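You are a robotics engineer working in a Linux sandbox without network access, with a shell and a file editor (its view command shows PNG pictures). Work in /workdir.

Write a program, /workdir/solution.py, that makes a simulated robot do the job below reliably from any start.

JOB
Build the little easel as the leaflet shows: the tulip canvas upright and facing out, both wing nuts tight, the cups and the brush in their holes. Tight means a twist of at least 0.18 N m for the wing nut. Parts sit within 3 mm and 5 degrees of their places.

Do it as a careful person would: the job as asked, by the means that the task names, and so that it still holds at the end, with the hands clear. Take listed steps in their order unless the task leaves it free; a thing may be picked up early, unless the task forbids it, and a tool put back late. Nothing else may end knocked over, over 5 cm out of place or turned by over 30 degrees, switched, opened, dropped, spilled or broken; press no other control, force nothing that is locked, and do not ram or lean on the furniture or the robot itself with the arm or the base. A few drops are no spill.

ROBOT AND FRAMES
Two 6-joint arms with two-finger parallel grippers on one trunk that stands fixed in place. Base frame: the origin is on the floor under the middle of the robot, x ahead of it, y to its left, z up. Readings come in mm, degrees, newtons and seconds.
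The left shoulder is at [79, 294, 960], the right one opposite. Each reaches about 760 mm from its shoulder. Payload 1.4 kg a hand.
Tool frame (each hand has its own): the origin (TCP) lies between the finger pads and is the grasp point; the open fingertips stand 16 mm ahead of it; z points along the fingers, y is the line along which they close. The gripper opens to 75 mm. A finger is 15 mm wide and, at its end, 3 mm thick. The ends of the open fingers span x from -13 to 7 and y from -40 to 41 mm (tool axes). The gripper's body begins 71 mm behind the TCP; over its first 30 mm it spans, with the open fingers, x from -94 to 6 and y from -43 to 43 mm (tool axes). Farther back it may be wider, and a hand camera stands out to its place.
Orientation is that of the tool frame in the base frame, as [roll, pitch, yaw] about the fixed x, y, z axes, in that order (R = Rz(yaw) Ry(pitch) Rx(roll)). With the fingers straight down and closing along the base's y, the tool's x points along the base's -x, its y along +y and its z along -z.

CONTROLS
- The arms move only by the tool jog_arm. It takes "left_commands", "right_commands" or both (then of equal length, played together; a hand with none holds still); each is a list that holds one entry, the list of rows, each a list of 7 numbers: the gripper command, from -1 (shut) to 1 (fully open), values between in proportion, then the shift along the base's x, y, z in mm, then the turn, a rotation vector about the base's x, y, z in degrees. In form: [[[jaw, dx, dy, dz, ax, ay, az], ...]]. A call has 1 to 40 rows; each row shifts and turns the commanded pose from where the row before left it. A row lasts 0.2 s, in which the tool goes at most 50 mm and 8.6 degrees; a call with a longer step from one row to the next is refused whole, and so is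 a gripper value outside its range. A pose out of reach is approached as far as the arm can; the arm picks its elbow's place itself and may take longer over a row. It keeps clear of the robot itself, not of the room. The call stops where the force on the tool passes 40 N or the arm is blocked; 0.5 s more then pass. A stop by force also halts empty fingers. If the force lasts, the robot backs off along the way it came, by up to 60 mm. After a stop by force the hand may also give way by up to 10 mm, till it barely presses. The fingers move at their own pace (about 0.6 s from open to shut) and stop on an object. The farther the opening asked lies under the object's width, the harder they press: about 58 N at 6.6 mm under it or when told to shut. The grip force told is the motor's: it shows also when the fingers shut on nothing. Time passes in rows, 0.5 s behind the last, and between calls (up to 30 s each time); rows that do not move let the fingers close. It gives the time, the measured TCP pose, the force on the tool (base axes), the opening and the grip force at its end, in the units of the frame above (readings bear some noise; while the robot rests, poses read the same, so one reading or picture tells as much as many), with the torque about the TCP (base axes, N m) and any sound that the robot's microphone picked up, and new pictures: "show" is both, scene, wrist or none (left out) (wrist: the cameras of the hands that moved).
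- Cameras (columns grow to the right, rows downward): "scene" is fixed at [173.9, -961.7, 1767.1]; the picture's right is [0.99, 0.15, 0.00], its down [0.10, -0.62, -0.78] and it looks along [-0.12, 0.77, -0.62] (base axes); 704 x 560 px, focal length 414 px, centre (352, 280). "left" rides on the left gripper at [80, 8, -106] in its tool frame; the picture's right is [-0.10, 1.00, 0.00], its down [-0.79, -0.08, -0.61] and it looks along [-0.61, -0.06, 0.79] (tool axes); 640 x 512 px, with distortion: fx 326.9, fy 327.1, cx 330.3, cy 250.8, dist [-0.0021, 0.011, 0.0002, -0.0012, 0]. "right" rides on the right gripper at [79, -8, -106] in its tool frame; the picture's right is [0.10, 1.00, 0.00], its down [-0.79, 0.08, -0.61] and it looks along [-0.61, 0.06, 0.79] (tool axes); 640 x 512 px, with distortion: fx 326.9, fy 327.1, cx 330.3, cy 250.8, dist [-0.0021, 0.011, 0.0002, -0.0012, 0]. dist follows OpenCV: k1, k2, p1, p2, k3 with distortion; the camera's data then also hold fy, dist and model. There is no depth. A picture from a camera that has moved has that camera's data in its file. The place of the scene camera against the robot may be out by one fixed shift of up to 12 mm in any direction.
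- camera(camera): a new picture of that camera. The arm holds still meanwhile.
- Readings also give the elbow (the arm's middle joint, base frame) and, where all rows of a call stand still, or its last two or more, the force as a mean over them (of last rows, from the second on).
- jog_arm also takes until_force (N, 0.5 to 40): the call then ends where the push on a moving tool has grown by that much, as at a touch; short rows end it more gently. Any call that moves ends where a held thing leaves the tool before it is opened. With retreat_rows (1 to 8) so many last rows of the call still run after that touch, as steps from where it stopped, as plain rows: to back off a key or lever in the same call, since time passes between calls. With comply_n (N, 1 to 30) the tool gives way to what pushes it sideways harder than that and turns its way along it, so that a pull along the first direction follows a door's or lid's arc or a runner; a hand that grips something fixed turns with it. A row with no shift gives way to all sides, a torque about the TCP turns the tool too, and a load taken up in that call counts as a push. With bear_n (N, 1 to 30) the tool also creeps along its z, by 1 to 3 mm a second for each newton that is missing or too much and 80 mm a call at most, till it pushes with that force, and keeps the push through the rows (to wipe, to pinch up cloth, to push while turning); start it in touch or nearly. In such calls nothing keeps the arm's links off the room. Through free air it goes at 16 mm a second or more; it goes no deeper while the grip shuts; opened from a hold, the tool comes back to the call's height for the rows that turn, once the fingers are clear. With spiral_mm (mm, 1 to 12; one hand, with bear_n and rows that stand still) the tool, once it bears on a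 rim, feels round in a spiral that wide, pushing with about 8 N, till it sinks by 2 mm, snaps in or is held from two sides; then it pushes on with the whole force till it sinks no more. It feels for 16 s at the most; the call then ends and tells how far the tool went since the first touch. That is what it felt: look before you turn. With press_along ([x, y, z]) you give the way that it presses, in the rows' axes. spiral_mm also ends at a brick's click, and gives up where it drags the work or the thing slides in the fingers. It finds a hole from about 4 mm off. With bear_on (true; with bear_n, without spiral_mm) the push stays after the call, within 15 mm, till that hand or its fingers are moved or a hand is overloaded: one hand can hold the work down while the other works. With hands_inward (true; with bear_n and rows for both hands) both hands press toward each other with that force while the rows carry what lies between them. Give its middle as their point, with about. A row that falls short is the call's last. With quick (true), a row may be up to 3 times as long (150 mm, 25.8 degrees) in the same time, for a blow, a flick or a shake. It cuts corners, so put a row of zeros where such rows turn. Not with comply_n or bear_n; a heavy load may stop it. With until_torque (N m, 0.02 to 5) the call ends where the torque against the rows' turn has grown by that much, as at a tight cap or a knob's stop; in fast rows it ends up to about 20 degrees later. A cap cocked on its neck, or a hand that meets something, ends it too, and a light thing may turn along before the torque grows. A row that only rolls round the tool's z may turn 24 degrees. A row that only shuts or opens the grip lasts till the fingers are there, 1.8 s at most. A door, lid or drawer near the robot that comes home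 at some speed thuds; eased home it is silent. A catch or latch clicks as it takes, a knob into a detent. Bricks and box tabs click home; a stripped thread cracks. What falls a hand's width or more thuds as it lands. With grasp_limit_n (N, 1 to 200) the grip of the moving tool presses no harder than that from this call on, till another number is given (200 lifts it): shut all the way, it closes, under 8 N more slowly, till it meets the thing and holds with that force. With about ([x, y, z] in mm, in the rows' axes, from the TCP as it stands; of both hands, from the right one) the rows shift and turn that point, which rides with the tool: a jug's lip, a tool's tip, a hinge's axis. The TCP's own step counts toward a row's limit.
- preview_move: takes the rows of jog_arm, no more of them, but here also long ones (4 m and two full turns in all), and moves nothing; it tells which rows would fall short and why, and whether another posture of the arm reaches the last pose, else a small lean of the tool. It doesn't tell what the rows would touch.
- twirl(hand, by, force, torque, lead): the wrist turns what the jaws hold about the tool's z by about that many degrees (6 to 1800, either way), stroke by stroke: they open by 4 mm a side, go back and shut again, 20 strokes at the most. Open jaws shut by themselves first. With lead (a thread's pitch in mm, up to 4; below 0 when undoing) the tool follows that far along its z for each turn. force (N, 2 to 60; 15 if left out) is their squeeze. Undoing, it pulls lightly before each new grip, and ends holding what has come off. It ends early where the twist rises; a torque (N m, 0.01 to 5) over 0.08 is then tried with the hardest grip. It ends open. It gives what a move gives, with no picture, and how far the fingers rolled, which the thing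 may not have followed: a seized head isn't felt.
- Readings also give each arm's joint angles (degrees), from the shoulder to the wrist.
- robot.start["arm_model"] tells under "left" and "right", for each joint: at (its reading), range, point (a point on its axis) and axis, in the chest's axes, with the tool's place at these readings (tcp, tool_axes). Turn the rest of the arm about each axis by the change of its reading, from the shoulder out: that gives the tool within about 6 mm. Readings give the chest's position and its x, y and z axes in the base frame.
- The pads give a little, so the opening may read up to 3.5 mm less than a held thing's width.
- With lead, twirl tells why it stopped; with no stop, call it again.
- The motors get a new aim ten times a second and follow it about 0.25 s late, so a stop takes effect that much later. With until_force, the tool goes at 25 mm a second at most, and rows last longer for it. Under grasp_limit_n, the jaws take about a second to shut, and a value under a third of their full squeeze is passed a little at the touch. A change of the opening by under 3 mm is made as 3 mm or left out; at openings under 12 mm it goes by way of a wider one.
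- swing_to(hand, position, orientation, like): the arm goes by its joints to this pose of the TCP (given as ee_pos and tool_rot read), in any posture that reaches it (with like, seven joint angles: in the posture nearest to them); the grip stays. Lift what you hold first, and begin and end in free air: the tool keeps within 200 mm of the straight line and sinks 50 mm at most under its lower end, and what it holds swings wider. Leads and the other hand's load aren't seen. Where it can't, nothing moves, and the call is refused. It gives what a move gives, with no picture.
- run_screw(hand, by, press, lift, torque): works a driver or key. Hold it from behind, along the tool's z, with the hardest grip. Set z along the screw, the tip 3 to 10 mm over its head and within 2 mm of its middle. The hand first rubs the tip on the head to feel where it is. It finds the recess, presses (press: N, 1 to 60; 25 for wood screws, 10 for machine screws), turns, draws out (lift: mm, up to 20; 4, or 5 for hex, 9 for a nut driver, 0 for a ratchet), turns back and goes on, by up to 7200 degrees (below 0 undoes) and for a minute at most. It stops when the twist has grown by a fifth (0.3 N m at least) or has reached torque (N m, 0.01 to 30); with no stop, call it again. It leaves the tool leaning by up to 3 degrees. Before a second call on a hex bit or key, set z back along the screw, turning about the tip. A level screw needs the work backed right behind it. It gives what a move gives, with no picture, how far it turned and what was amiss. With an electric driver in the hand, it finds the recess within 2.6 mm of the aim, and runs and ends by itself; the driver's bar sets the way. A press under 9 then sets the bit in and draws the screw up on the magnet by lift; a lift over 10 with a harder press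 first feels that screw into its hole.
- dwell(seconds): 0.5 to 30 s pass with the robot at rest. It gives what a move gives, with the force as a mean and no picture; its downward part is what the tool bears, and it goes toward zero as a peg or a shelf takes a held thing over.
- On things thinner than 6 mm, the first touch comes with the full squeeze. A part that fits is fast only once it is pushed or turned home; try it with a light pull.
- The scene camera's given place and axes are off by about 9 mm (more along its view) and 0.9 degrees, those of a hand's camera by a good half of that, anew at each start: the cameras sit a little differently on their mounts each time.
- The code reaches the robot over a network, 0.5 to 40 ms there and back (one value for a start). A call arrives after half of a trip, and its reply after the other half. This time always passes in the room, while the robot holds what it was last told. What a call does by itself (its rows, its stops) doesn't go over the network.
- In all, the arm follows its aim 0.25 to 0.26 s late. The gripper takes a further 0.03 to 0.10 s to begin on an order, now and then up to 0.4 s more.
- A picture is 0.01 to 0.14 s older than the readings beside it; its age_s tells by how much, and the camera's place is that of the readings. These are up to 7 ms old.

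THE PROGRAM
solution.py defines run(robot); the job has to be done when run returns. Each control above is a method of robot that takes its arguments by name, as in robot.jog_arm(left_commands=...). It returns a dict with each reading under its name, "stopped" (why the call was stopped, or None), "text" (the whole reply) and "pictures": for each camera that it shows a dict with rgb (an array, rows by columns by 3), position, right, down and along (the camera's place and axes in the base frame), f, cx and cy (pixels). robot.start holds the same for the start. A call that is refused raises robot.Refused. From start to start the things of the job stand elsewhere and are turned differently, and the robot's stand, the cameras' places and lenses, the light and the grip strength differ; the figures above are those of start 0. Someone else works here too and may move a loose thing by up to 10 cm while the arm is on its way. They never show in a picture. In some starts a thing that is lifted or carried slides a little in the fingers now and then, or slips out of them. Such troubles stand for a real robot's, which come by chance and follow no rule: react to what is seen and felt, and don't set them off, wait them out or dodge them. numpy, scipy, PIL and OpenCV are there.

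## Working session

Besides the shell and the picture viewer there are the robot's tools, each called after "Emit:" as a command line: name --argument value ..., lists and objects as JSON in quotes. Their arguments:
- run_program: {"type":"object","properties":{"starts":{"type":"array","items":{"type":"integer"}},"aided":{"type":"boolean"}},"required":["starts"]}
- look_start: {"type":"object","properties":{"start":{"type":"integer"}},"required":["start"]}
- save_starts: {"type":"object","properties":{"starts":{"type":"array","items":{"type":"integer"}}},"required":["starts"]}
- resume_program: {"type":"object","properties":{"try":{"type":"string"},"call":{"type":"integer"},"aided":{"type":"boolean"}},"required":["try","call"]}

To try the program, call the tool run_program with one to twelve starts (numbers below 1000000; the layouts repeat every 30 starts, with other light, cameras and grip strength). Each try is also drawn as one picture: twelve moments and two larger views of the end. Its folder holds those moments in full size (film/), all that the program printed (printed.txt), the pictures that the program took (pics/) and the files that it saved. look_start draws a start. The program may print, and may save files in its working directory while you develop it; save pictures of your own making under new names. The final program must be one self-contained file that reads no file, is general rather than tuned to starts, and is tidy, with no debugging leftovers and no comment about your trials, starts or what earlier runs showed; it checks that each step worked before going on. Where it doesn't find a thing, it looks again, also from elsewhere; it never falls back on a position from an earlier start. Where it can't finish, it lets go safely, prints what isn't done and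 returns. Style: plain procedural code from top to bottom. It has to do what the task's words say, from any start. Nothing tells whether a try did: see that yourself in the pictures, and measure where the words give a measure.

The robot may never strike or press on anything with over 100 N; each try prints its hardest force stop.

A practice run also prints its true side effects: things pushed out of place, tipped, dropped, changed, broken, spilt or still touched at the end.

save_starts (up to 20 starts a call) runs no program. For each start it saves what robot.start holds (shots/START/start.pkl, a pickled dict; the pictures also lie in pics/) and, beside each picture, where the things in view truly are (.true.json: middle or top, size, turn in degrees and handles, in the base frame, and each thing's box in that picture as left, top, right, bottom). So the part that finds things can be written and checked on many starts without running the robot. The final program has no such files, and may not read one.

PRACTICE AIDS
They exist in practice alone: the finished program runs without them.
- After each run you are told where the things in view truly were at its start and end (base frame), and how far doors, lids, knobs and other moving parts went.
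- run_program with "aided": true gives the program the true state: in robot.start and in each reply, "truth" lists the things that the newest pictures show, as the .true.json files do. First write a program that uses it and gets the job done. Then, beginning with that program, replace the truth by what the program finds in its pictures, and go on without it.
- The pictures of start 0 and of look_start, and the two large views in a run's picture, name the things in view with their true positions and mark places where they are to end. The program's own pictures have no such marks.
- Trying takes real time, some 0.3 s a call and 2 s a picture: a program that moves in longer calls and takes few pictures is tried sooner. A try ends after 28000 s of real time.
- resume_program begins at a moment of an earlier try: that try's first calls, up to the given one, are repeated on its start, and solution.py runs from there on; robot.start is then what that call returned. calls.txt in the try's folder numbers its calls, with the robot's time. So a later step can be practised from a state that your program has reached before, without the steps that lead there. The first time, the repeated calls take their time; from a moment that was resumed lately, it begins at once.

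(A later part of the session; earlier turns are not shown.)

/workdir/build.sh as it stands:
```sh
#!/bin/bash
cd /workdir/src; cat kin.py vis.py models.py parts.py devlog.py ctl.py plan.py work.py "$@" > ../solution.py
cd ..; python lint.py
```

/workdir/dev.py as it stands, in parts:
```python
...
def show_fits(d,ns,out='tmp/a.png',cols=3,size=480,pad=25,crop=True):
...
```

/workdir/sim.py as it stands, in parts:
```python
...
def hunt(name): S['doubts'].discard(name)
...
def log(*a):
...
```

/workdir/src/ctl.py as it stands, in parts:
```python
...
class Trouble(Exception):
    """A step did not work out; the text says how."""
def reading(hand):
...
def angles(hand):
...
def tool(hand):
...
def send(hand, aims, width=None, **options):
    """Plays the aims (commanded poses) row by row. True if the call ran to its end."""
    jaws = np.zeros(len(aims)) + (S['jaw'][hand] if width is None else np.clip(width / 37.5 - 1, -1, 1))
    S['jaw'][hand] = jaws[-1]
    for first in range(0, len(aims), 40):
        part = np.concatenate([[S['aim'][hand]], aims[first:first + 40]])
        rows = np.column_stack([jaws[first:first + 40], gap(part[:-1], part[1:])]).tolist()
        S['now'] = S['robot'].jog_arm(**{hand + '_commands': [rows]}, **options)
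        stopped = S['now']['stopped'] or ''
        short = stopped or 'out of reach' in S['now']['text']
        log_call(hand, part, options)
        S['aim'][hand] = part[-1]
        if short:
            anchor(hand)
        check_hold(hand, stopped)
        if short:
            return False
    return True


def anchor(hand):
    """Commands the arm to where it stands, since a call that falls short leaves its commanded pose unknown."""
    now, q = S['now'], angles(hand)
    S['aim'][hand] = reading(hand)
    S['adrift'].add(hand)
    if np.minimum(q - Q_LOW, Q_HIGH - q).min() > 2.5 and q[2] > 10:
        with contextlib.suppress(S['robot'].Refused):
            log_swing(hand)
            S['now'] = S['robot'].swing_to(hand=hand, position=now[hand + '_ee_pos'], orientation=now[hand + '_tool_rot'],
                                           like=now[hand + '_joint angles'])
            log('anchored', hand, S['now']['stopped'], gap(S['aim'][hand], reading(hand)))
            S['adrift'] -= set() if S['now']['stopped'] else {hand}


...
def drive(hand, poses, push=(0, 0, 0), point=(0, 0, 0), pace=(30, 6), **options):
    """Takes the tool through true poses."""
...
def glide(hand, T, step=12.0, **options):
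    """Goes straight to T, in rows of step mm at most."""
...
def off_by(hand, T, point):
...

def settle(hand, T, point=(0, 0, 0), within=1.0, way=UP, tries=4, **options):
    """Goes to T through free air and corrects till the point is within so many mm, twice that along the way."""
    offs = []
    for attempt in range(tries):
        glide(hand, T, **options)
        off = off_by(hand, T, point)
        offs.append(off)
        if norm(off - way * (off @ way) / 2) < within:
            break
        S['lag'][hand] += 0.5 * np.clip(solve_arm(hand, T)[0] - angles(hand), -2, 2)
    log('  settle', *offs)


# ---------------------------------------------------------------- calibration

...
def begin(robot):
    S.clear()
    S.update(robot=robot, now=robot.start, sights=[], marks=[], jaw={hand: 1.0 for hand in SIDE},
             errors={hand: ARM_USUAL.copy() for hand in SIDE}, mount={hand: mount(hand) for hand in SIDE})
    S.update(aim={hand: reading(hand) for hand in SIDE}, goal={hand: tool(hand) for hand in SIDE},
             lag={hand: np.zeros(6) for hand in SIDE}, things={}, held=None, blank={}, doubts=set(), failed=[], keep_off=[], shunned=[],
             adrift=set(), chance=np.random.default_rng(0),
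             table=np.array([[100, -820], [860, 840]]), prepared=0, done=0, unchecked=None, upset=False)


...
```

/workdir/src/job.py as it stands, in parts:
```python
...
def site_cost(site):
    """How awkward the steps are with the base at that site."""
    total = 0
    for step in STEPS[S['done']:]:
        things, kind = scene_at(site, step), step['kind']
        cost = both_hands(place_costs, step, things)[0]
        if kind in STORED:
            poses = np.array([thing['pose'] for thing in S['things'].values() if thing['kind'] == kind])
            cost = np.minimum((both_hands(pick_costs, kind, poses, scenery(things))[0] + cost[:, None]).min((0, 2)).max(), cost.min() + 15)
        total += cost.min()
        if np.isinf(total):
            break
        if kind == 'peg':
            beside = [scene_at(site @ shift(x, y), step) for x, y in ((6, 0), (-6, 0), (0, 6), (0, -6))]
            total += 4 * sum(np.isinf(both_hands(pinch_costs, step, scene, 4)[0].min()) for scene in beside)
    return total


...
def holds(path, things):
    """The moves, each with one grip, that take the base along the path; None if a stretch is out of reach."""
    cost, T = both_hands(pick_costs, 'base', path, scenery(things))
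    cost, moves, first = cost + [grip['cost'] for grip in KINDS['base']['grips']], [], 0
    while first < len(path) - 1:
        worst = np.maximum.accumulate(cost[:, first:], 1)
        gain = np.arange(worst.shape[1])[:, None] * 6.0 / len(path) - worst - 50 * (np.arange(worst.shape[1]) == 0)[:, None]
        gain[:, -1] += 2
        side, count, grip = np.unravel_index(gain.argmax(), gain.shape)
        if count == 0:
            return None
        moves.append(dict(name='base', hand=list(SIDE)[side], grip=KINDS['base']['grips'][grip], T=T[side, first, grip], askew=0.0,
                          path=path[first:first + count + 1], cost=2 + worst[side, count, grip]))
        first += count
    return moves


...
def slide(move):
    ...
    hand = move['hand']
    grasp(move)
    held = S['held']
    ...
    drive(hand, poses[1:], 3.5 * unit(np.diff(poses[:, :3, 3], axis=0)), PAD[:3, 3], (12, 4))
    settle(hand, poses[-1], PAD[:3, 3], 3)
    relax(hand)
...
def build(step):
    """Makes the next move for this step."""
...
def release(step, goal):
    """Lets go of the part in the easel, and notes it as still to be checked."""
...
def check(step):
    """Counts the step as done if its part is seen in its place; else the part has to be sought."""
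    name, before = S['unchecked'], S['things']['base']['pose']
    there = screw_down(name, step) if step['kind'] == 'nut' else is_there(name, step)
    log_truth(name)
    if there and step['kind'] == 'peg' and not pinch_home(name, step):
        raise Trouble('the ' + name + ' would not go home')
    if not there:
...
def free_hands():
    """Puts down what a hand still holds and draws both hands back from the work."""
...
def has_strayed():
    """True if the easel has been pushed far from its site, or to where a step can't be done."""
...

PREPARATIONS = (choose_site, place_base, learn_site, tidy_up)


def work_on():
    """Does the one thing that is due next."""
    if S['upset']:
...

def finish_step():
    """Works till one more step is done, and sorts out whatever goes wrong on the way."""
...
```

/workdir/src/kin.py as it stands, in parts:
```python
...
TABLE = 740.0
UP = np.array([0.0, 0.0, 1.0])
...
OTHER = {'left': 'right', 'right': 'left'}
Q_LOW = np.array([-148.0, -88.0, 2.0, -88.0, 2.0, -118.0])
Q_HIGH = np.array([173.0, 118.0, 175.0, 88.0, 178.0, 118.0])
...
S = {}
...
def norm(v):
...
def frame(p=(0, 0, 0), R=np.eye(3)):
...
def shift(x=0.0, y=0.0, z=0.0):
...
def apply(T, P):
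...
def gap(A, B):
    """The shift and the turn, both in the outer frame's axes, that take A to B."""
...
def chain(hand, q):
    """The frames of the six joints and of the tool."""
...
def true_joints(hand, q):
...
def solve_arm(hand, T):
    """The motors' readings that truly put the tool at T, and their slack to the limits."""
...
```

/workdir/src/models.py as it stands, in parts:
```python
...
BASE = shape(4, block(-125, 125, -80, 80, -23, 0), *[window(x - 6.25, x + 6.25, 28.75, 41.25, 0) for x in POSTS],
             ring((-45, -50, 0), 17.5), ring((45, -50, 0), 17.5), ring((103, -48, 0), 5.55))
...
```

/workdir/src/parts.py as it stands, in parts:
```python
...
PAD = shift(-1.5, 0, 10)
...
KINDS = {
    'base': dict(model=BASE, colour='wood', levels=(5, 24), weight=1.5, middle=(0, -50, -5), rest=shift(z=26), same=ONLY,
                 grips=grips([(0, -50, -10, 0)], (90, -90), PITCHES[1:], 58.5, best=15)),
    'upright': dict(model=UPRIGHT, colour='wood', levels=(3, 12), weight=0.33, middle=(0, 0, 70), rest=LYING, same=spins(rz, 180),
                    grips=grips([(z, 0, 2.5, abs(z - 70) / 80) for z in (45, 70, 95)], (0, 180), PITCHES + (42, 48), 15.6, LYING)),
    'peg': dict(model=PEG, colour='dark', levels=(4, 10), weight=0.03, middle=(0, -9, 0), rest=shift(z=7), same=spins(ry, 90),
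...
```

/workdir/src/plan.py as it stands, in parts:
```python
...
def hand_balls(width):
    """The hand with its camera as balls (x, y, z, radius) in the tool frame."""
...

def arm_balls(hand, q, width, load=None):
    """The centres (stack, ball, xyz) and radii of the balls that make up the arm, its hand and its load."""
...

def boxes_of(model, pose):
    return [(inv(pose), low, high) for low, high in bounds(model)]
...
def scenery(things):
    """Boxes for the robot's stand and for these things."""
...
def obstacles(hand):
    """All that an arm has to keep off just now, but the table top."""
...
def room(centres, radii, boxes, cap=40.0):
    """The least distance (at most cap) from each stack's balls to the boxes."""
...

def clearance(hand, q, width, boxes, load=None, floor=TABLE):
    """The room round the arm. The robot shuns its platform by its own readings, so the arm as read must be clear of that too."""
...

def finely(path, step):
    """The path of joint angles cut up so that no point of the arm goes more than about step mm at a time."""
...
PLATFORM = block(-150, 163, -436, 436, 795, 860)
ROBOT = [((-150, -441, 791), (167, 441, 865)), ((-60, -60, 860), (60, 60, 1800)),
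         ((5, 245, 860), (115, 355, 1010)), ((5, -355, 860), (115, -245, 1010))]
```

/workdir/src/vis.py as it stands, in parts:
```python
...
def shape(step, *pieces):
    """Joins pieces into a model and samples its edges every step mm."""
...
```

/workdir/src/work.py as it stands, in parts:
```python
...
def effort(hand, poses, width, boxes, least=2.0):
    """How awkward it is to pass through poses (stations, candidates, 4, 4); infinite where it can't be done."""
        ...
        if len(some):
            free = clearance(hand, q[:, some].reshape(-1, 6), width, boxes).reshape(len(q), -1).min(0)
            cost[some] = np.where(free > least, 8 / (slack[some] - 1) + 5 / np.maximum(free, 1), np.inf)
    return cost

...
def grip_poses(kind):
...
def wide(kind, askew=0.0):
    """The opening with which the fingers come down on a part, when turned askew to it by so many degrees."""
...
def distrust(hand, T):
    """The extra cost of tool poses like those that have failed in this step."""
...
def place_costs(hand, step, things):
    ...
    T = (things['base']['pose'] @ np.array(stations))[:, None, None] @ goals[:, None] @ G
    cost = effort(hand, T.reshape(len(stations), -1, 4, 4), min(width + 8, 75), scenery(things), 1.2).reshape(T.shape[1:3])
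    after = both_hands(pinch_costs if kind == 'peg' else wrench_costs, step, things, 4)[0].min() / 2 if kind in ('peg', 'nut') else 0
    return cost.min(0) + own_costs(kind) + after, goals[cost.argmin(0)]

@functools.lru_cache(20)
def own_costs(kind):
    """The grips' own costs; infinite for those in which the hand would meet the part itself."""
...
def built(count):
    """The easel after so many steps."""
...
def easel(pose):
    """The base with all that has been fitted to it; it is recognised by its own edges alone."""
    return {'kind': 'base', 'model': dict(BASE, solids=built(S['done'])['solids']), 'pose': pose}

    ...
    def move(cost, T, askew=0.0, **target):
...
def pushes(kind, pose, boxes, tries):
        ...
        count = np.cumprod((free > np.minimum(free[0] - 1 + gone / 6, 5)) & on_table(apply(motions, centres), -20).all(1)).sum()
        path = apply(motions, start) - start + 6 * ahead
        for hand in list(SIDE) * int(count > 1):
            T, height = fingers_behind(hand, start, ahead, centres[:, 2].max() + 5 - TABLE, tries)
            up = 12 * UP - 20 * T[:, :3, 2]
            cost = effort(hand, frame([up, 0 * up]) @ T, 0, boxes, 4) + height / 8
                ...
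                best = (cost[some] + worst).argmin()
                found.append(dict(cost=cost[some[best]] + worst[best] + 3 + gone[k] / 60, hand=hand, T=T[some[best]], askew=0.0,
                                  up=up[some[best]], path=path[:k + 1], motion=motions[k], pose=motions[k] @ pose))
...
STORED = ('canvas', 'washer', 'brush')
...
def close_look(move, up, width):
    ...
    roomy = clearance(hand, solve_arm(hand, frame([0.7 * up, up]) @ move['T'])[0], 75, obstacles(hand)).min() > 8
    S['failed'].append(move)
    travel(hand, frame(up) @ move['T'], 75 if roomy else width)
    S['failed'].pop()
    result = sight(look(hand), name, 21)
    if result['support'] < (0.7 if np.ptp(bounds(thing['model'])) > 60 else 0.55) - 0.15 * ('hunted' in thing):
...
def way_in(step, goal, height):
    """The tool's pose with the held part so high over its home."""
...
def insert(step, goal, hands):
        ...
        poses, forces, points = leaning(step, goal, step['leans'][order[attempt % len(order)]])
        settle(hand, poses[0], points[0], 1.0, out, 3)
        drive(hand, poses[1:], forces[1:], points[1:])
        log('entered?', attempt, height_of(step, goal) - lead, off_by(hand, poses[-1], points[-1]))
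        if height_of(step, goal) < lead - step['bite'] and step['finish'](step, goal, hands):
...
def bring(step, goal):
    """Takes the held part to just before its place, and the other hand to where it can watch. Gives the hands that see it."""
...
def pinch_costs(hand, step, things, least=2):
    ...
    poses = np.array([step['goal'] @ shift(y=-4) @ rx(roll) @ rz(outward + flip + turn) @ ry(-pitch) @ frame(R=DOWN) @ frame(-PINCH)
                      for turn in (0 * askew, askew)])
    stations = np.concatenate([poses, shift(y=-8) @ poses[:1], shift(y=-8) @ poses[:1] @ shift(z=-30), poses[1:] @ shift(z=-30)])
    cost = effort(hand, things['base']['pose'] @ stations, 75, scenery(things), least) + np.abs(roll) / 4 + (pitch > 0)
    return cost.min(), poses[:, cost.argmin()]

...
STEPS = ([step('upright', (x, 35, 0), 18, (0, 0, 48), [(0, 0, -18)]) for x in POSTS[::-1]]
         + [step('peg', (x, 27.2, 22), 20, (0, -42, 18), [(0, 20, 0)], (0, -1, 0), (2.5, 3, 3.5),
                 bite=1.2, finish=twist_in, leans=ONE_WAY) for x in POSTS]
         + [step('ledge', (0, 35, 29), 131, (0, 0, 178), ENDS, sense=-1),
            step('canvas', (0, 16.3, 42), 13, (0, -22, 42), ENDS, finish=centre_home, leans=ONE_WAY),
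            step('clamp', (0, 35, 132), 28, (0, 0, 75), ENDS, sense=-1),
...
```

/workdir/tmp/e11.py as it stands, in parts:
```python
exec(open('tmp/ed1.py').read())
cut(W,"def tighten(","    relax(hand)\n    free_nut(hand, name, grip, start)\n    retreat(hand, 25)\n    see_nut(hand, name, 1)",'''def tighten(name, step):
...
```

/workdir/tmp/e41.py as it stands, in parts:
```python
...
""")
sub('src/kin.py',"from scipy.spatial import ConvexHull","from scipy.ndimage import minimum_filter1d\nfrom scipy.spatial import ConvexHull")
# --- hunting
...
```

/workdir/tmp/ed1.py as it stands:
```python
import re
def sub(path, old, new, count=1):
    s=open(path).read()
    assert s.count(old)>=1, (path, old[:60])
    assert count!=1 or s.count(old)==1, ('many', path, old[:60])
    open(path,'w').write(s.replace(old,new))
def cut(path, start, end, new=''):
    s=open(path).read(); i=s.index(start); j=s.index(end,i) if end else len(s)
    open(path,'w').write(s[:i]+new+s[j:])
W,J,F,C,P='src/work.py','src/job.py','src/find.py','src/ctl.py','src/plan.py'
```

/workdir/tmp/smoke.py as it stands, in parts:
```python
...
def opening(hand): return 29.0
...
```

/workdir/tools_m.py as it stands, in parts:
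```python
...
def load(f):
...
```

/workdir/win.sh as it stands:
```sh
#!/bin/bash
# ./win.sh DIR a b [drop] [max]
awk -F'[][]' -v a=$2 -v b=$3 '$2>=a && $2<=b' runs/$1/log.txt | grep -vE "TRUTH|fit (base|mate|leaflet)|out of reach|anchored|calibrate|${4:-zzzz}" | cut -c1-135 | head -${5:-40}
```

```bash
cd /workdir && cat > tmp/e50.py <<'E'
exec(open('tmp/ed1.py').read())
K='src/kin.py'
# 6
sub(K,"Q_LOW = np.array([-148.0, -88.0, 2.0,","Q_LOW = np.array([-148.0, -88.0, 30.0,")
sub(C,"> 2.5 and q[2] > 10:","> 2.5:")
# 4
sub(C,"short = stopped or 'out of reach' in S['now']['text']","short = stopped or 'out of reach' in S['now']['text'] or norm(gap(part[-1], reading(hand))[:3]) > 45")
# 5
cut(C,"def settle(","# ---------------------------------------------------------------- calibration",'''def settle(hand, T, point=(0, 0, 0), within=1.0, way=UP, tries=4, most=12, **options):
    """Goes to T through free air and corrects till the point is within so many mm, twice that along the way.

    A hand that stays farther off than most has met something.
    """
    offs = []
    for attempt in range(tries):
        glide(hand, T, **options)
        off = off_by(hand, T, point)
        offs.append(off)
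        if norm(off) > most * (0.75 if attempt else 1.1):
            log('  settle', *offs)
            S['goal'][hand], S['lag'][hand] = tool(hand), np.zeros(6)
            anchor(hand)
            raise Trouble('the ' + hand + ' hand was held up')
        if norm(off - way * (off @ way) / 2) < within:
            break
        S['lag'][hand] += 0.5 * np.clip(solve_arm(hand, T)[0] - angles(hand), -2, 2)
    log('  settle', *offs)


''')
sub(J,"settle(hand, poses[-1], PAD[:3, 3], 3)","settle(hand, poses[-1], PAD[:3, 3], 3, most=40)")
# 1, 2
cut(P,"def arm_balls(","def boxes_of(",'''def balls_on(links, hand, width, load=None):
    """The centres (stack, ball, xyz) and radii of the balls that make up an arm with these links, its hand and its load."""
    own = np.vstack([hand_balls(round(width)), [*apply(S['mount'][hand], (0, 0, -11)), 14]] + ([] if load is None else [load]))
    centres = [apply(links[6], own[:, :3]), apply(links[4], [(0, 0, 0), (52, 0, 0), (0, 0, 74)]),
               apply(links[2], [(0, 0, 0), (65, 0, 55), (125, 0, 60), (185, 0, 60)])]
    return np.concatenate(centres, -2), np.concatenate([own[:, 3], [42, 36, 45, 48, 42, 40, 40]])


def arm_balls(hand, q, width, load=None):
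    return balls_on(frame(S['errors'][hand][12:15]) @ np.array(chain(hand, true_joints(hand, q))), hand, width, load)


''')
cut(P,"def clearance(","def finely(",'''def clearances(hand, q, width, boxes, load=None, floor=TABLE):
    """The room round the whole arm, and round its bulky parts.

    The robot shuns its own body by its readings, so the arm as read must be clear of that too.
    """
    centres, radii = arm_balls(hand, q, width, load)
    height, big = centres[..., 2] - radii - floor + np.where(radii < 4, 8, 0), radii > 12
    bulk = np.minimum(room(centres[:, big], radii[big], boxes), room(*balls_on(chain(hand, q), hand, width), scenery({})))
    return np.min([room(centres[:, ~big], radii[~big], boxes), height.min(1), bulk], 0), bulk


def clearance(*arguments):
    return clearances(*arguments)[0]


''')
cut(P,"ROBOT = [",None,'''ROBOT = [((-150, -441, 790), (168, 441, 865)), ((-78, -78, 860), (78, 78, 1800)),
         ((-10, 230, 860), (130, 370, 1025)), ((-10, -370, 860), (130, -230, 1025))]
''')
sub(W,'''            free = clearance(hand, q[:, some].reshape(-1, 6), width, boxes).reshape(len(q), -1).min(0)
            cost[some] = np.where(free > least, 8 / (slack[some] - 1) + 5 / np.maximum(free, 1), np.inf)
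''','''            free, bulk = np.reshape(clearances(hand, q[:, some].reshape(-1, 6), width, boxes), (2, len(q), -1)).min(1).clip(1)
            cost[some] = np.where(free > least, 8 / (slack[some] - 1) + 5 / free + 20 / (bulk + 6) - 0.43, np.inf)
''')
# 3
sub(W,'''    cost = effort(hand, T.reshape(len(stations), -1, 4, 4), min(width + 8, 75), scenery(things), 1.2).reshape(T.shape[1:3])
''','''    boxes = scenery(things) + [(np.eye(4), np.array(ROBOT[0][0]) - 15, np.array(ROBOT[0][1]) + 15)]
    cost = effort(hand, T.reshape(len(stations), -1, 4, 4), min(width + 8, 75), boxes, 1.2).reshape(T.shape[1:3]) + distrust(hand, T[0])
''')
sub(W,'''        settle(hand, poses[0], points[0], 1.0, out, 3)
        drive(hand, poses[1:], forces[1:], points[1:])
''','''        stations = solve_arm(hand, np.array([way_in(step, goal, height) for height in (lead + 6, lead - 3)]))[0]
        if clearance(hand, stations, opening(hand), obstacles(hand)).min() < -2.5:
            raise Trouble('there is no room for the hand at the place of the ' + held['name'])
        settle(hand, poses[0], points[0], 1.0, out, 3)
        if not drive(hand, poses[1:], forces[1:], points[1:]):
            raise Trouble('the ' + hand + ' arm was stopped at the easel')
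''')
sub(J,'''    S['failed'].append(move)
    hands = bring(step, move['goal'])''','''    before = S['failed']
    S['failed'] = before + [move, dict(move, T=S['site'] @ move['goal'] @ move['grip']['pose'])]
    hands = bring(step, move['goal'])''')
sub(J,'''    S['failed'].pop()
    release(step, move['goal'])''','''    S['failed'] = before
    release(step, move['goal'])''')
# 7
sub(W,'''                      for turn in (0 * askew, askew)])
    stations = np.concatenate([poses, shift(y=-8) @ poses[:1], shift(y=-8) @ poses[:1] @ shift(z=-30), poses[1:] @ shift(z=-30)])
''','''                      for turn in np.outer([0, 1, 1 / 3, 2 / 3], askew)])
    stations = np.concatenate([poses, shift(y=-8) @ poses[:1], shift(y=-8) @ poses[:1] @ shift(z=-30), poses[1:] @ shift(z=-30)])
''')
sub(W,"return cost.min(), poses[:, cost.argmin()]","return cost.min(), poses[:2, cost.argmin()]")
# 8
sub(W,"solids=built(S['done'])['solids'])","solids=built(S['done'] + bool(S['riding']))['solids'])")
sub(C,"unchecked=None, upset=False)","unchecked=None, riding=None, upset=False)")
sub(J,'''    name, before = S['unchecked'], S['things']['base']['pose']
''','''    name, before = S['unchecked'], S['things']['base']['pose']
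    if S['riding']:
        S['things'][name], S['riding'] = dict(S['riding'], pose=before @ S['riding']['seat']), None
        S['things']['base'] = easel(before)
''')
cut(J,"PREPARATIONS = ","def finish_step",'''def prepare_anew():
    """Has the site settled again; a part that is still to be checked counts as one with the easel meanwhile."""
    S['prepared'] = 0
    if S['unchecked'] in S['things']:
        S['riding'] = S['things'].pop(S['unchecked'])
        S['things']['base'] = easel(S['things']['base']['pose'])


PREPARATIONS = (choose_site, place_base, learn_site, tidy_up)


def work_on(troubled):
    """Does the one thing that is due next."""
    if S['upset']:
        free_hands()
    elif S['doubts']:
        hunt(min(S['doubts']))
    elif S['prepared'] > 1 and (troubled or not S['unchecked']) and has_strayed():
        prepare_anew()
    elif S['prepared'] < len(PREPARATIONS):
        S['prepared'] += PREPARATIONS[S['prepared']]()
    elif S['unchecked']:
        check(STEPS[S['done']])
    else:
        build(STEPS[S['done']])


''')
sub(J,"            work_on()\n","            work_on(any(troubles))\n")
sub(J,'''        if kind in STORED:
            poses = np.array([thing['pose'] for thing in S['things'].values() if thing['kind'] == kind])
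''','''        poses = np.array([thing['pose'] for thing in S['things'].values() if thing['kind'] == kind])
        if kind in STORED and len(poses):
''')
cut(W,"@functools.lru_cache(20)\ndef own_costs","@functools.lru_cache(20)\ndef built",'''def grip_costs(kind, boxes):
    """The grips' own costs; infinite for those in which the hand would meet these boxes of the part."""
    balls = np.vstack([hand_balls(round(wide(kind))), [87, 0, -115, 24]])
    free = room(apply(grip_poses(kind), balls[:, :3]), balls[:, 3], boxes)
    return np.array([grip['cost'] for grip in KINDS[kind]['grips']]) + np.where(free > 2, 0, np.inf)


@functools.lru_cache(20)
def own_costs(kind):
    return grip_costs(kind, boxes_of(KINDS[kind]['model'], np.eye(4)))


''')
sub(J,"cost + [grip['cost'] for grip in KINDS['base']['grips']], [], 0","cost + grip_costs('base', boxes_of(S['things']['base']['model'], np.eye(4))[1:]), [], 0")
# 9
sub(W,'''        path = apply(motions, start) - start + 6 * ahead
''','''        path = apply(motions, start) - start + 6 * ahead
        far = norm(np.abs(apply(motions, middle)[:, :2]) - [60, 300]).clip(480)
        toil = 3 + gone / 60 + (far - far[0]).clip(0) / 3
''')
sub(W,"worst[best] + 3 + gone[k] / 60, hand=hand","worst[best] + toil[k], hand=hand")
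E
python tmp/e50.py && grep -n "clearance(" src/*.py | grep "=" | grep -v "def " | grep -E "(load|floor)=" ; cat simall.sh; sed -n 1,80p sim.py; python -c "
exec(open('src/kin.py').read()); exec(open('src/vis.py').read()); exec(open('src/models.py').read()); exec(open('src/parts.py').read()); print(len(BASE['solids']))"
```

```text
#!/bin/bash
export OMP_NUM_THREADS=1; cd /workdir
echo ${1:-$(seq 0 29)} | tr ', ' '\n\n' | xargs -P2 -I{} sh -c 'timeout 400 python sim.py {} > tmp/sim_{}.txt 2>&1'
for k in $(echo ${1:-$(seq 0 29)} | tr ',' ' '); do tail -2 tmp/sim_$k.txt | sed 's/array//; s/\[the [a-z0-9 ]* is out of reach\]/!/g'; done
# offline planning test: python sim.py 0,1,2 [v]
exec(open('/workdir/fake.py').read())
def layout(k):
    now={'time':0}
    for h in SIDE:
        P=posture(h,250,480,1000,30,10); now.update({h+'_ee_pos':P[:3,3],h+'_tool_rot':Rotation.from_matrix(P[:3,:3]).as_euler('xyz',degrees=True),h+'_opening':75,h+'_gripper_force':0})
    begin(Fake(now)); S['things'],S['table']=pickle.load(open(f'layouts/{k}.pk','rb'))
    v=pickle.load(open('tmp/cal_35.pk','rb'))[2][-1]
    for h in SIDE: S['blank'][h]=dict({k:v[k] for k in ('fx','fy','cx','cy','dist')},hand=h); S['blank'][h]['blocked']=np.zeros((512,640),np.uint8); S['blank'][h]['blocked']=cover(S['blank'][h],gripper(75),inv(S['mount'][h]),3)
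def follow_base(*a): return True
def is_there(*a): return True
def see_fitted(view,name,step):
    t=S['things'][name]; t['looks']=t.get('looks',0)+1
    return frame(step['out']*(14 if t['looks']==1 else 0))@step['goal'],S['things']['base']['pose']
def study_base(*a): pass
def screw_down(name,step):
    c=both_hands(wrench_costs,step,without(name))[0]; OUT.append('wrench%.0f/%.0f'%tuple(c)); assert np.isfinite(c.min()); return True
def hunt(name): S['doubts'].discard(name)
def insert(step,goal,hands): settle(hands[0],way_in(step,goal,step['lead'])); glide(hands[0],way_in(step,goal,{'washer':3,'peg':14}.get(step['kind'],0)))
def watch(*a): return []
OUT=[]
def log(*a):
    if VERB[0] and a[0] not in('  settle','gripped','lifted'): print(round(time.time()-t0),*[round(float(x),2) if isinstance(x,(float,np.floating)) else x for x in a],flush=True)
    if a[0]=='=== MOVE': OUT.append('mv(%s %s %.0f%s)'%(a[1],a[2][0],a[3],' a%d'%a[4] if a[4] else ' DRAG%s'%a[5][:2].round() if a[5] is not None and len(a[5])==3 else ''))
    if a[0]=='=== FIT': OUT.append('%s%s%.0f'%(a[1][:3],a[2][0].upper(),a[3]))
    if a[0]=='TROUBLE':
        OUT.append('[%s]'%a[1])
        if sum(o[0]=='[' for o in OUT)>2: raise a[1]
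    if a[0]=='pinch': OUT.append('pinch%.0f/%.0f'%tuple(a[1]))
    if a[0]=='slid': OUT.append('slide')
def plot(extra=()):
    im=np.full((400,700,3),255,np.uint8)
    def px(P): return np.int32(np.c_[350-P[:,1]/2,440-P[:,0]/2])
    for n,t in list(S['things'].items())+list(extra):
        for b in t['model']['solids'][:(1 if n=='leaflet' else 99)]: cv2.polylines(im,[cv2.convexHull(px(apply(t['pose'],b['corners'])))],True,(0,0,0) if n else (0,0,255),1)
        if n=='base':
            for c,a,r in BASE['rings']: cv2.circle(im,tuple(px(apply(t['pose'],[c]))[0].tolist()),int(r/2),(255,0,0),1)
        cv2.putText(im,n,tuple(px(t['pose'][None,:3,3])[0].tolist()),0,.35,(0,120,0))
    cv2.rectangle(im,(350-218,440-82),(350+218,400),(128,128,128),-1)
    for x in range(200,801,100): cv2.putText(im,str(x),(0,440-x//2),0,.3,(0,0,0))
    for y in range(-600,601,100): cv2.putText(im,str(y),(340-y//2,10),0,.3,(0,0,0))
    return im
if __name__=='__main__':
  VERB[0]=len(sys.argv)>2
  for k in map(int,sys.argv[1].split(',')):
    layout(k); t0=time.time(); OUT.clear()
    try:
        while S['done']<len(STEPS):
            if any(t["kind"]==STEPS[S['done']]['kind'] for t in S['things'].values()): finish_step()
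            else: S['done']+=1; S['things']['base']=easel(S['things']['base']['pose']); OUT.append('-')
    except Trouble as e: pickle.dump({k:v for k,v in S.items() if k!='robot'},open(f'tmp/fail{k}.pk','wb')); OUT.append('FAILED %s'%e)
    print(k,'site' in S and (S['site'][:2,3].round(),round(float(yaw_of(S['site'])))),' '.join(OUT),'%.0fs'%(time.time()-t0),flush=True)
1
```

```bash
cd /workdir && for d in runs/043_*; do echo $d $(grep -c '!!' $d/log.txt) $(grep '!!' $d/log.txt | cut -d' ' -f1 | head -12 | tr '\n' ' '); done; cat > tmp/e51.py <<'E'
exec(open('tmp/ed1.py').read())
cut(W,"        stations = solve_arm(hand, np.array([way_in(step, goal, height) for height in (lead + 6, lead - 3)]))[0]","        settle(hand, poses[0], points[0], 1.0, out, 3)")
sub(C,'''        glide(hand, T, **options)
        off = off_by(hand, T, point)
        offs.append(off)
        if norm(off) > most * (0.75 if attempt else 1.1):''','''        arrived = glide(hand, T, **options)
        off = off_by(hand, T, point)
        offs.append(off)
        if norm(off) > most * (0.3 if not arrived else 0.75 if attempt else 1.1):''')
E
python tmp/e51.py; ./build.sh find.py job.py; (time ./simall.sh 5,10,17,28,11,23,27,0) 2>&1 | cut -c1-420
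```

```text
runs/043_start100 0
runs/043_start102 2 [721] [905]
runs/043_start107 9 [233] [248] [253] [258] [408] [410] [413] [880] [1064]
runs/043_start110 0
runs/043_start116 0
runs/043_start118 10 [119] [122] [220] [239] [246] [248] [250] [252] [679] [860]
runs/043_start119 12 [109] [111] [114] [116] [146] [149] [152] [155] [612] [614] [860] [1048]
runs/043_start91 2 [694] [875]
runs/043_start95 1 [160]
runs/043_start98 206 [769] [955] [992] [994] [998] [1000] [1002] [1004] [1006] [1008] [1010] [1014]
5 (([392.,  95.]), -110) slide mv(nut 2 l 7) uprL2 mv(upright 2 l 7 DRAG[ 77. -11.]) mv(upright 2 l 7) uprL2 mv(peg 1 l 10) pegL6 pinch4/inf mv(ledge r 20) mv(peg 2 l 12) pegL6 pinchinf/3 ledR4 canL2 claL3 mv(crossbar r 7) croR2 wasL5 wasR7 nutL2 wrench1/inf nutL3 wrench1/1 cupR3 cupL3 bruR1 83s
10 (([388.,  57.]), -90) mv(peg 1 r 10) slide uprL2 uprL2 pegR5 pinch4/inf mv(peg 2 l 10) pegL5 pinchinf/4 mv(ledge r 9) ledR4 canL2 claL2 mv(crossbar r 7) croR2 wasR5 wasR7 nutL4 wrench1/4 mv(nut 2 l 8 DRAG[ 21. -36.]) nutR5 wrench1/1 cupR3 cupL3 bruR1 85s
17 (([387., -97.]), -80) mv(clamp l 7) mv(upright 1 l 5) mv(nut 2 r 7) slide uprL2 mv(cup 2 l 7) mv(nut 2 l 7) mv(upright 2 l 24 DRAG[  3. -96.]) mv(upright 2 r 10 DRAG[78.  2.]) mv(upright 2 l 6) uprL1 mv(peg 1 r 13) pegR7 pinch3/inf mv(peg 2 l 15 a8) pegR6 pinchinf/5 mv(ledge r 9) ledL4 canL3 claL3 croR2 wasR4 wasR6 nutL2 wrench1/1 nutR4 wrenchinf/1 cupL3 cupR3 bruR1 381s
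28 (([388.,  97.]), -90) slide uprL2 mv(upright 2 l 7 DRAG[ 2. 78.]) uprL3 mv(peg 2 l 11) pegL6 pinch3/inf mv(ledge r 28) mv(peg 1 l 20 a25) pegL5 pinchinf/4 ledR4 canL2 claL3 croL3 wasL7 wasR7 nutL2 wrench1/inf nutL4 wrench1/1 cupR3 cupR3 bruR1 74s
11 (([390.,  70.]), -90) uprL2 mv(upright 2 l 12 a16) uprL2 mv(clamp l 17) mv(peg 1 l 11) pegL6 pinch4/inf mv(ledge r 19) mv(peg 2 l 11) pegL6 pinchinf/4 ledR4 canL2 claL2 croR5 wasR5 wasR7 nutL3 wrench1/6 nutL6 wrench1/1 cupR3 cupR3 bruR1 63s
23 (([390.,  19.]), -90) uprL2 uprL3 pegL6 pinch4/inf mv(peg 2 l 11) pegL6 pinchinf/4 mv(ledge r 8) ledR4 canL2 claL2 croL2 wasR5 wasR7 nutL2 wrench1/2 nutL3 wrench2/1 cupR3 cupR3 bruR1 38s
27 (([383., 100.]), -110) mv(ledge r 8) mv(cup 2 l 7) mv(nut 2 r 7) slide uprL2 mv(upright 2 l 7) uprL2 mv(peg 1 l 10) pegL6 pinch4/inf mv(peg 2 l 13) pegL8 pinchinf/3 ledR4 canL2 claL3 croR3 wasL5 wasR7 nutL3 wrench1/inf nutR2 wrench1/1 cupL2 cupL3 bruR1 83s
0 (([435.,  -4.]), -80) slide mv(peg 2 r 18 a-25) uprL1 uprL1 pegR7 pinch4/inf mv(ledge r 21) mv(peg 1 l 11) pegL6 pinchinf/4 ledR5 mv(canvas l 13 a3) canL2 claL4 croL3 wasR5 wasR8 nutL3 wrench1/2 mv(nut 1 r 7 DRAG[-27. -32.]) mv(nut 1 r 14 a16) nutR2 wrench3/1 cupR2 cupL2 bruR1 72s

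real	7m44.055s
user	14m7.556s
sys	0m22.852s
```

```bash
cd /workdir && ./win.sh 043_start116 205 300 "settle" 70 | cut -c1-175
```

```text
[207] gripped upright 1 15.0 59.3 [-0.04  0.53 -0.39]
[208] lifted [ 1.21 -0.78 -3.22  0.31  0.18  0.08]
[211] watch 41 [0.68 0.73] [360.86 -89.09 837.19]
[213]   fit held upright 1 n 74 sup 0.84 [-0.12 -0.04 -0.6   0.02  0.11  0.11]
[213]   fit upright 1 n 199 sup 0.67 [ 0.83  0.11 -0.17 -0.44  0.22 -0.57]
[213] line_up [ 1.53  0.05  1.15 -0.3   0.4  -0.53 -0.15  0.15  0.05  0.07 -0.01 -0.2 ] [0.27 0.53 0.3  0.33 0.22 0.39]
[213] leans [7.6  8.1  3.59 3.76] [29.34 32.58 28.72 18.9 ] [0, 1, 3, 2]
[217]   fit held upright 1 n 73 sup 0.67 [-0.16 -0.12 -0.59  0.05  0.14  0.18]
[217]   fit upright 1 n 211 sup 0.76 [ 0.36  1.97 -1.23 -0.02  0.29 -0.35]
[217] line_up [ 3.05 -0.9   0.83 -0.18  0.37 -0.68 -0.11  0.36 -0.09  0.2   0.02 -0.11] [0.25 0.42 0.3  0.32 0.2  0.38]
[220] entered? 0 -16.38 [ -0.37   0.34 -11.82]
[221] home? -0.17 [-0.76 -0.3  -0.17]
[222] pushed 2.5 -0.69 [-1.99 -1.57 -0.69] [-0.55  0.11 -0.27] [-6.0, 2.1, 5.1]
[223] eased 0.34 [-1.25 -1.47  0.34]
[228] easel moved [2.12 1.94 0.71]
[228]   fit placed upright 1 n 116 sup 0.85 [ 0.08 -0.24  0.28  0.12 -0.82 -0.36]
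[228] placed upright 1 left 0.98 116 0.85 [ 0.08 -0.24  0.28] 0.33
[228] === FIT peg 1 right 4.16
[231]   fit peg 1 n 68 sup 0.6 [-2.38 -3.11  0.37 -0.    0.03  0.45]
[237] gripped peg 1 13.2 58.9 [ 1.54 -0.5  -0.21]
[238] lifted [-1.07  1.1  -2.41  0.2   0.13  0.04]
[241] watch 6 [0.94 0.94] [473.85  83.71 847.08]
[243] easel moved [-2.82 -0.2  -0.71]
[243]   fit held peg 1 n 32 sup 0.91 [-0.67 -0.04 -0.68  0.01  0.33 -0.03]
[243]   fit peg 1 n 93 sup 0.8 [ 1.33 -0.46 -0.81 -0.1  -0.04  0.22]
[243] line_up [-0.23 -1.25 -1.65  0.02 -0.08  0.11  0.02 -0.44  0.79 -0.64 -0.02  0.05] [0.44 0.47 0.33 0.59 0.51 0.58]
[243] leans [42.44 39.36] [13.65 13.55] [0, 1]
[246]   fit held peg 1 n 32 sup 0.94 [-0.7  -0.02 -0.8   0.    0.39 -0.02]
[246]   fit peg 1 n 106 sup 0.74 [ 0.96 -0.69 -0.57 -0.19 -0.06  0.8 ]
[246] line_up [-0.68 -2.   -1.02  0.07 -0.17  0.22 -0.01 -0.43  0.87 -0.67 -0.03  0.12] [0.35 0.5  0.28 0.59 0.51 0.6 ]
[250] entered? 0 -2.05 [-0.33 -2.25  0.5 ]
[254] slid in the hand 0.39 0.79 [ 5.43 -0.12  3.54  0.02  7.88 -0.  ]
[254]   fit held peg 1 n 49 sup 0.78 [ 0.17 -0.03 -0.18 -0.01  0.13  0.04]
[254]   fit peg 1 n 146 sup 0.48 [-3.18 -2.79 -0.09  0.99 -0.22  0.62]
[254] line_up [-0.27  0.32 -0.06  0.33 -0.07 -0.06 -0.02 -1.5  -0.09  0.07 -0.06  0.25] [0.33 0.49 0.29 0.65 0.88 0.68]
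[254] twisted 2.5 -0.22 [-18.18   5.18 -10.23]
[259]   fit held peg 1 n 49 sup 0.76 [ 0.06  0.03 -0.02 -0.01  0.07  0.  ]
[259]   fit peg 1 n 143 sup 0.46 [ 1.25  0.33 -1.92  1.42 -0.55  0.09]
[259] line_up [ 0.81  0.12 -0.35  0.52 -0.27 -0.06 -0.05 -0.58 -0.23 -0.05 -0.09  0.07] [0.36 0.46 0.3  0.65 0.61 0.53]
[263] entered? 1 -4.53 [ 2.5  -2.37 -0.63]
[267]   fit held peg 1 n 48 sup 0.71 [-0.01 -0.09 -0.25  0.09  0.06 -0.01]
[267]   fit peg 1 n 131 sup 0.48 [ 2.99  0.9  -1.45 -0.27  0.21  0.55]
[267] line_up [ 0.93 -0.66 -1.28 -0.04  0.04  0.04  0.09 -0.51 -0.02 -0.28 -0.02  0.01] [0.35 0.49 0.3  0.69 0.59 0.6 ]
[267] twisted 2.5 3.46 [-15.5    5.73  -2.08]
[271]   fit held peg 1 n 48 sup 0.74 [ 0.02 -0.1  -0.25  0.06  0.05 -0.07]
[271]   fit peg 1 n 132 sup 0.49 [ 3.97 -0.67 -1.9  -1.03 -0.    0.62]
[271] line_up [ 0.63 -1.25 -1.58 -0.22  0.13  0.07  0.09 -0.95 -0.14 -0.56 -0.08  0.09] [0.32 0.49 0.29 0.66 0.56 0.58]
[271] twisted 3 3.48 [-15.51   5.66  -2.3 ]
[275]   fit held peg 1 n 49 sup 0.74 [ 0.09 -0.06 -0.11  0.02  0.08 -0.06]
[275]   fit peg 1 n 123 sup 0.49 [ 0.52 -1.92  0.46 -0.38 -0.28  0.43]
[275] line_up [ 0.62 -2.6   0.01 -0.14  0.03  0.04  0.06 -0.35  0.   -0.15 -0.11  0.05] [0.32 0.53 0.3  0.65 0.56 0.58]
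[275] twisted 3.5 3.94 [-15.25   5.03  -0.91]
[280]   fit placed peg 1 n 85 sup 0.76 [ 0.62 -0.78  1.18 -0.65 -0.34  0.28]
[280] placed peg 1 right 0.82 85 0.76 [ 0.62 -0.78  1.18] 1.31
[280] pinch [2.97  inf]
[283]   fit placed peg 1 n 70 sup 0.6 [ 0.63 -3.35  0.9   0.35  0.11 -0.54]
[283] placed peg 1 left 0.72 70 0.6 [ 0.63 -3.35  0.9 ] 0.91
[287] pinched 26.4 0.1 [ 4.76  3.26  0.39  0.38 -0.19  1.18]
[290] pinched 26.4 0.8 [ 3.03 -2.19  2.41 -0.19 -1.56 -0.29]
[293] easel moved [3.35 1.47 0.06]
[293]   fit placed peg 1 n 63 sup 0.43 [ 0.43  3.86 -0.69 -1.04  0.19 -0.63]
[293] placed peg 1 left 0.73 63 0.43 [ 0.43  3.86 -0.69] 1.58
[293] TROUBLE the peg 1 would not go home 
[295]   fit placed peg 1 n 0 sup 0.0 [ 0.63 -3.35  0.9   0.35  0.11 -0.54]
[295] placed peg 1 right 0.0 0 0.0 [ 0.63 -3.35  0.9 ] 0.0
[296]   fit placed peg 1 n 95 sup 0.54 [ 0.46 -4.57 -1.44  1.33  0.25 -0.56]
[296] placed peg 1 left 0.68 95 0.54 [ 0.46 -4.57 -1.44] 2.35
[298] easel moved [-1.55 -2.09 -0.67]
[298]   fit placed peg 1 n 125 sup 0.31 [ 1.5  -0.83  0.67  0.59 -0.2  -1.03]
[298] placed peg 1 right 0.78 125 0.31 [ 1.5  -0.83  0.67] 0.69
```

```bash
cd /workdir && grep -E "locate nut|things|TROUBLE|END" runs/043_start100/log.txt | cut -c1-200 | head -30; sed -n 1,40p dev.py | cut -c1-220
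```

```text
[44] locate nut 1 [0.59 0.76] [0.58 0.76] [0.32 0.55] [0.3  0.55]
[44] locate nut 2 [0.59 0.76] [0.58 0.76] [0.32 0.55] [0.3  0.55]
[44] locate nut 1 [0.59 0.76] [0.58 0.76] [0.32 0.55] [0.3  0.55]
[46] locate nut 1 [0.68 1.01] [0.68 1.01] [0.32 0.55] [0.3  0.55]
[46] locate nut 2 [0.32 0.55] [0.3  0.55] [0.18 0.82] [0.18 0.82]
[48] locate nut 2 [0.32 0.55] [0.31 0.55] [0.3  0.55] [0.3  0.55]
[51] locate nut 2 [0.32 0.55] [0.3  0.55] [0.2  0.57] [0.19 0.57]
[54] locate nut 2 [0.2  0.57] [0.19 0.57]
[57] locate nut 2 [0.2  0.57] [0.19 0.57]
[60] locate nut 2 [0.2  0.57] [0.19 0.57]
[63] locate nut 2 [0.2  0.57] [0.19 0.57]
[66] locate nut 2 [0.2  0.57] [0.19 0.57]
[68] locate nut 2 [0.2  0.57] [0.19 0.57]
[71] locate nut 2 [0.2  0.57] [0.19 0.57]
[73] locate nut 2 [0.2  0.57] [0.19 0.57]
[76] locate nut 2 [0.2  0.57] [0.19 0.57]
[78] locate nut 2 [0.2  0.57] [0.19 0.57]
[80] locate nut 2 [0.2  0.57] [0.19 0.57]
[83] locate nut 2 [0.2  0.57] [0.19 0.57]
[86] locate nut 2 [0.2  0.57] [0.19 0.57]
[90] END 0 302.5 98.08
import sys,os,glob
os.chdir('/workdir')
for f in ('kin','vis','models','parts','ctl','plan','find'):
    if os.path.exists(f'src/{f}.py'): exec(compile(open(f'src/{f}.py').read(),f'src/{f}.py','exec'))
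from tools_m import *
np.set_printoptions(precision=2,suppress=True,linewidth=180)
def campose(p): return frame(p['position'],Rotation.from_matrix(np.array([p['right'],p['down'],p['along']]).T).as_matrix())
def draw(view,items,scale=3,crop=None,pad=15,flip=True):
    im=view['rgb'][:,:,::-1].astype(np.uint8); uvs=[]
    for model,C,*o in items:
        pts,_,_=contour(view,model,C,*o); uvs.append(project(view,apply(C,pts)))
    if crop is None:
        a=np.vstack(uvs); crop=(max(0,int(a[:,0].min()-pad)),max(0,int(a[:,1].min()-pad)),int(a[:,0].max()+pad),int(a[:,1].max()+pad))
    im=im[crop[1]:crop[3],crop[0]:crop[2]]
    if scale>50: scale=scale/max(im.shape[:2])
    im=cv2.resize(im,None,fx=scale,fy=scale,interpolation=cv2.INTER_CUBIC)
    for k,uv in enumerate(uvs):
        for u,v in (uv-crop[:2]+0.5)*scale-0.5: cv2.circle(im,(int(u*8),int(v*8)),8,((255,255,0),(255,0,255),(0,255,0),(0,0,255))[k%4],-1,cv2.LINE_AA,3)
    return np.ascontiguousarray(im[::-1,::-1]) if flip else im
def rectify(view,C,x0,x1,y0,y1,z,s=6,grid=10):
    g=np.stack(np.meshgrid(x0+(np.arange((x1-x0)*s))/s,y1-np.arange((y1-y0)*s)/s,[z]),-1)[:,:,0]
    im=sample(view['rgb'],project(view,apply(C,g)))[:,:,::-1].astype(np.uint8).copy(); ov=im.copy()
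    for x in range(int(np.ceil(x0/grid))*grid,x1,grid):
        cv2.line(ov,((x-x0)*s,0),((x-x0)*s,9999),(255,255,255),1); cv2.putText(im,str(x),((x-x0)*s+1,10),0,0.35,(255,255,0),1)
    for y in range(int(np.ceil(y0/grid))*grid,y1,grid):
        cv2.line(ov,(0,(y1-y)*s),(9999,(y1-y)*s),(255,255,255),1); cv2.putText(im,str(y),(0,(y1-y)*s-1),0,0.35,(255,255,0),1)
    return cv2.addWeighted(im,0.75,ov,0.25,0)
import json
def run_views(d):
    """views of a run (lazy): list of dicts with 'file'"""
    vs=loadall(d+'/views.pk'); fs=[f for f in sorted(glob.glob(d+'/pics/*.png'),key=lambda f:int(os.path.basename(f).split('_')[0])) if not os.path.basename(f).startswith('000_') and ('left.png' in f or 'right.png' in f)
    if len(fs)!=len(vs): print("count mismatch",len(fs),len(vs)); fs=fs[-len(vs):]
    for v,f in zip(vs,fs): v['file']=f
    return vs
def full(v):
    w=make_view({'rgb':cv2.imread(v['file'])[:,:,::-1],'f':v['fx'],'fy':v['fy'],'cx':v['cx'],'cy':v['cy'],'dist':v['dist']}); w.update(v)
    w['blocked']=cover(w,gripper(round(v['opening'])),inv(v['mount']),3); return w
def rd(r,h): return frame(r[h+'_ee_pos'],Rotation.from_euler('xyz',r[h+'_tool_rot'],degrees=True).as_matrix())
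def log(*a): pass
def truth_pose(t):
```

```bash
cd /workdir && grep -n "def show_fits" -A16 dev.py | cut -c1-240; python - <<'E'
exec(open('dev.py').read())
show_fits('runs/043_start116',[245,246,253,254,258,259,266,267],'tmp/a.png',4,380,25)
E
```

```text
65:def show_fits(d,ns,out='tmp/a.png',cols=3,size=480,pad=25,crop=True):
66-    fs=loadall(d+'/fits.pk'); vs={v['n']:v for v in run_views(d)}; ims=[]
67-    for n in ns:
68-        im=cv2.imread(vs[n]['file']); own=[f for f in fs if f['n']==n]
69-        a=np.vstack([f['uv'] for f in own]+[np.zeros((0,2))])
70-        c=(max(0,int(a[:,0].min()-pad)),max(0,int(a[:,1].min()-pad)),int(a[:,0].max()+pad),int(a[:,1].max()+pad)) if len(a) and crop else (0,0,640,512)
71-        im=im[c[1]:c[3],c[0]:c[2]]; sc=size/max(im.shape[:2]); im=cv2.resize(im,None,fx=sc,fy=sc,interpolation=cv2.INTER_CUBIC)
72-        for k,f in enumerate(own):
73-            for u,v in (f['uv']-c[:2]+0.5)*sc-0.5: cv2.circle(im,(int(u*8),int(v*8)),6,((255,255,0),(255,0,255),(0,255,0),(0,0,255))[k%4],-1,cv2.LINE_AA,3)
74-        im=np.ascontiguousarray(im[::-1,::-1]); cv2.putText(im,'%d %s'%(n,vs[n]['hand'][0]),(3,14),0,0.5,(0,255,255),1); ims.append(im)
75-    montage(ims,out,cols)
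76-
77-def zoom(d,ns,out,name='washer',r=55,cols=4,size=400,dots=True):
78-    fs=loadall(d+'/fits.pk'); vs={v['n']:v for v in run_views(d)}; ims=[]
79-    for n in ns:
80-        if n not in vs: continue
81-        im=cv2.imread(vs[n]['file']); own=[f for f in fs if f['n']==n]
```

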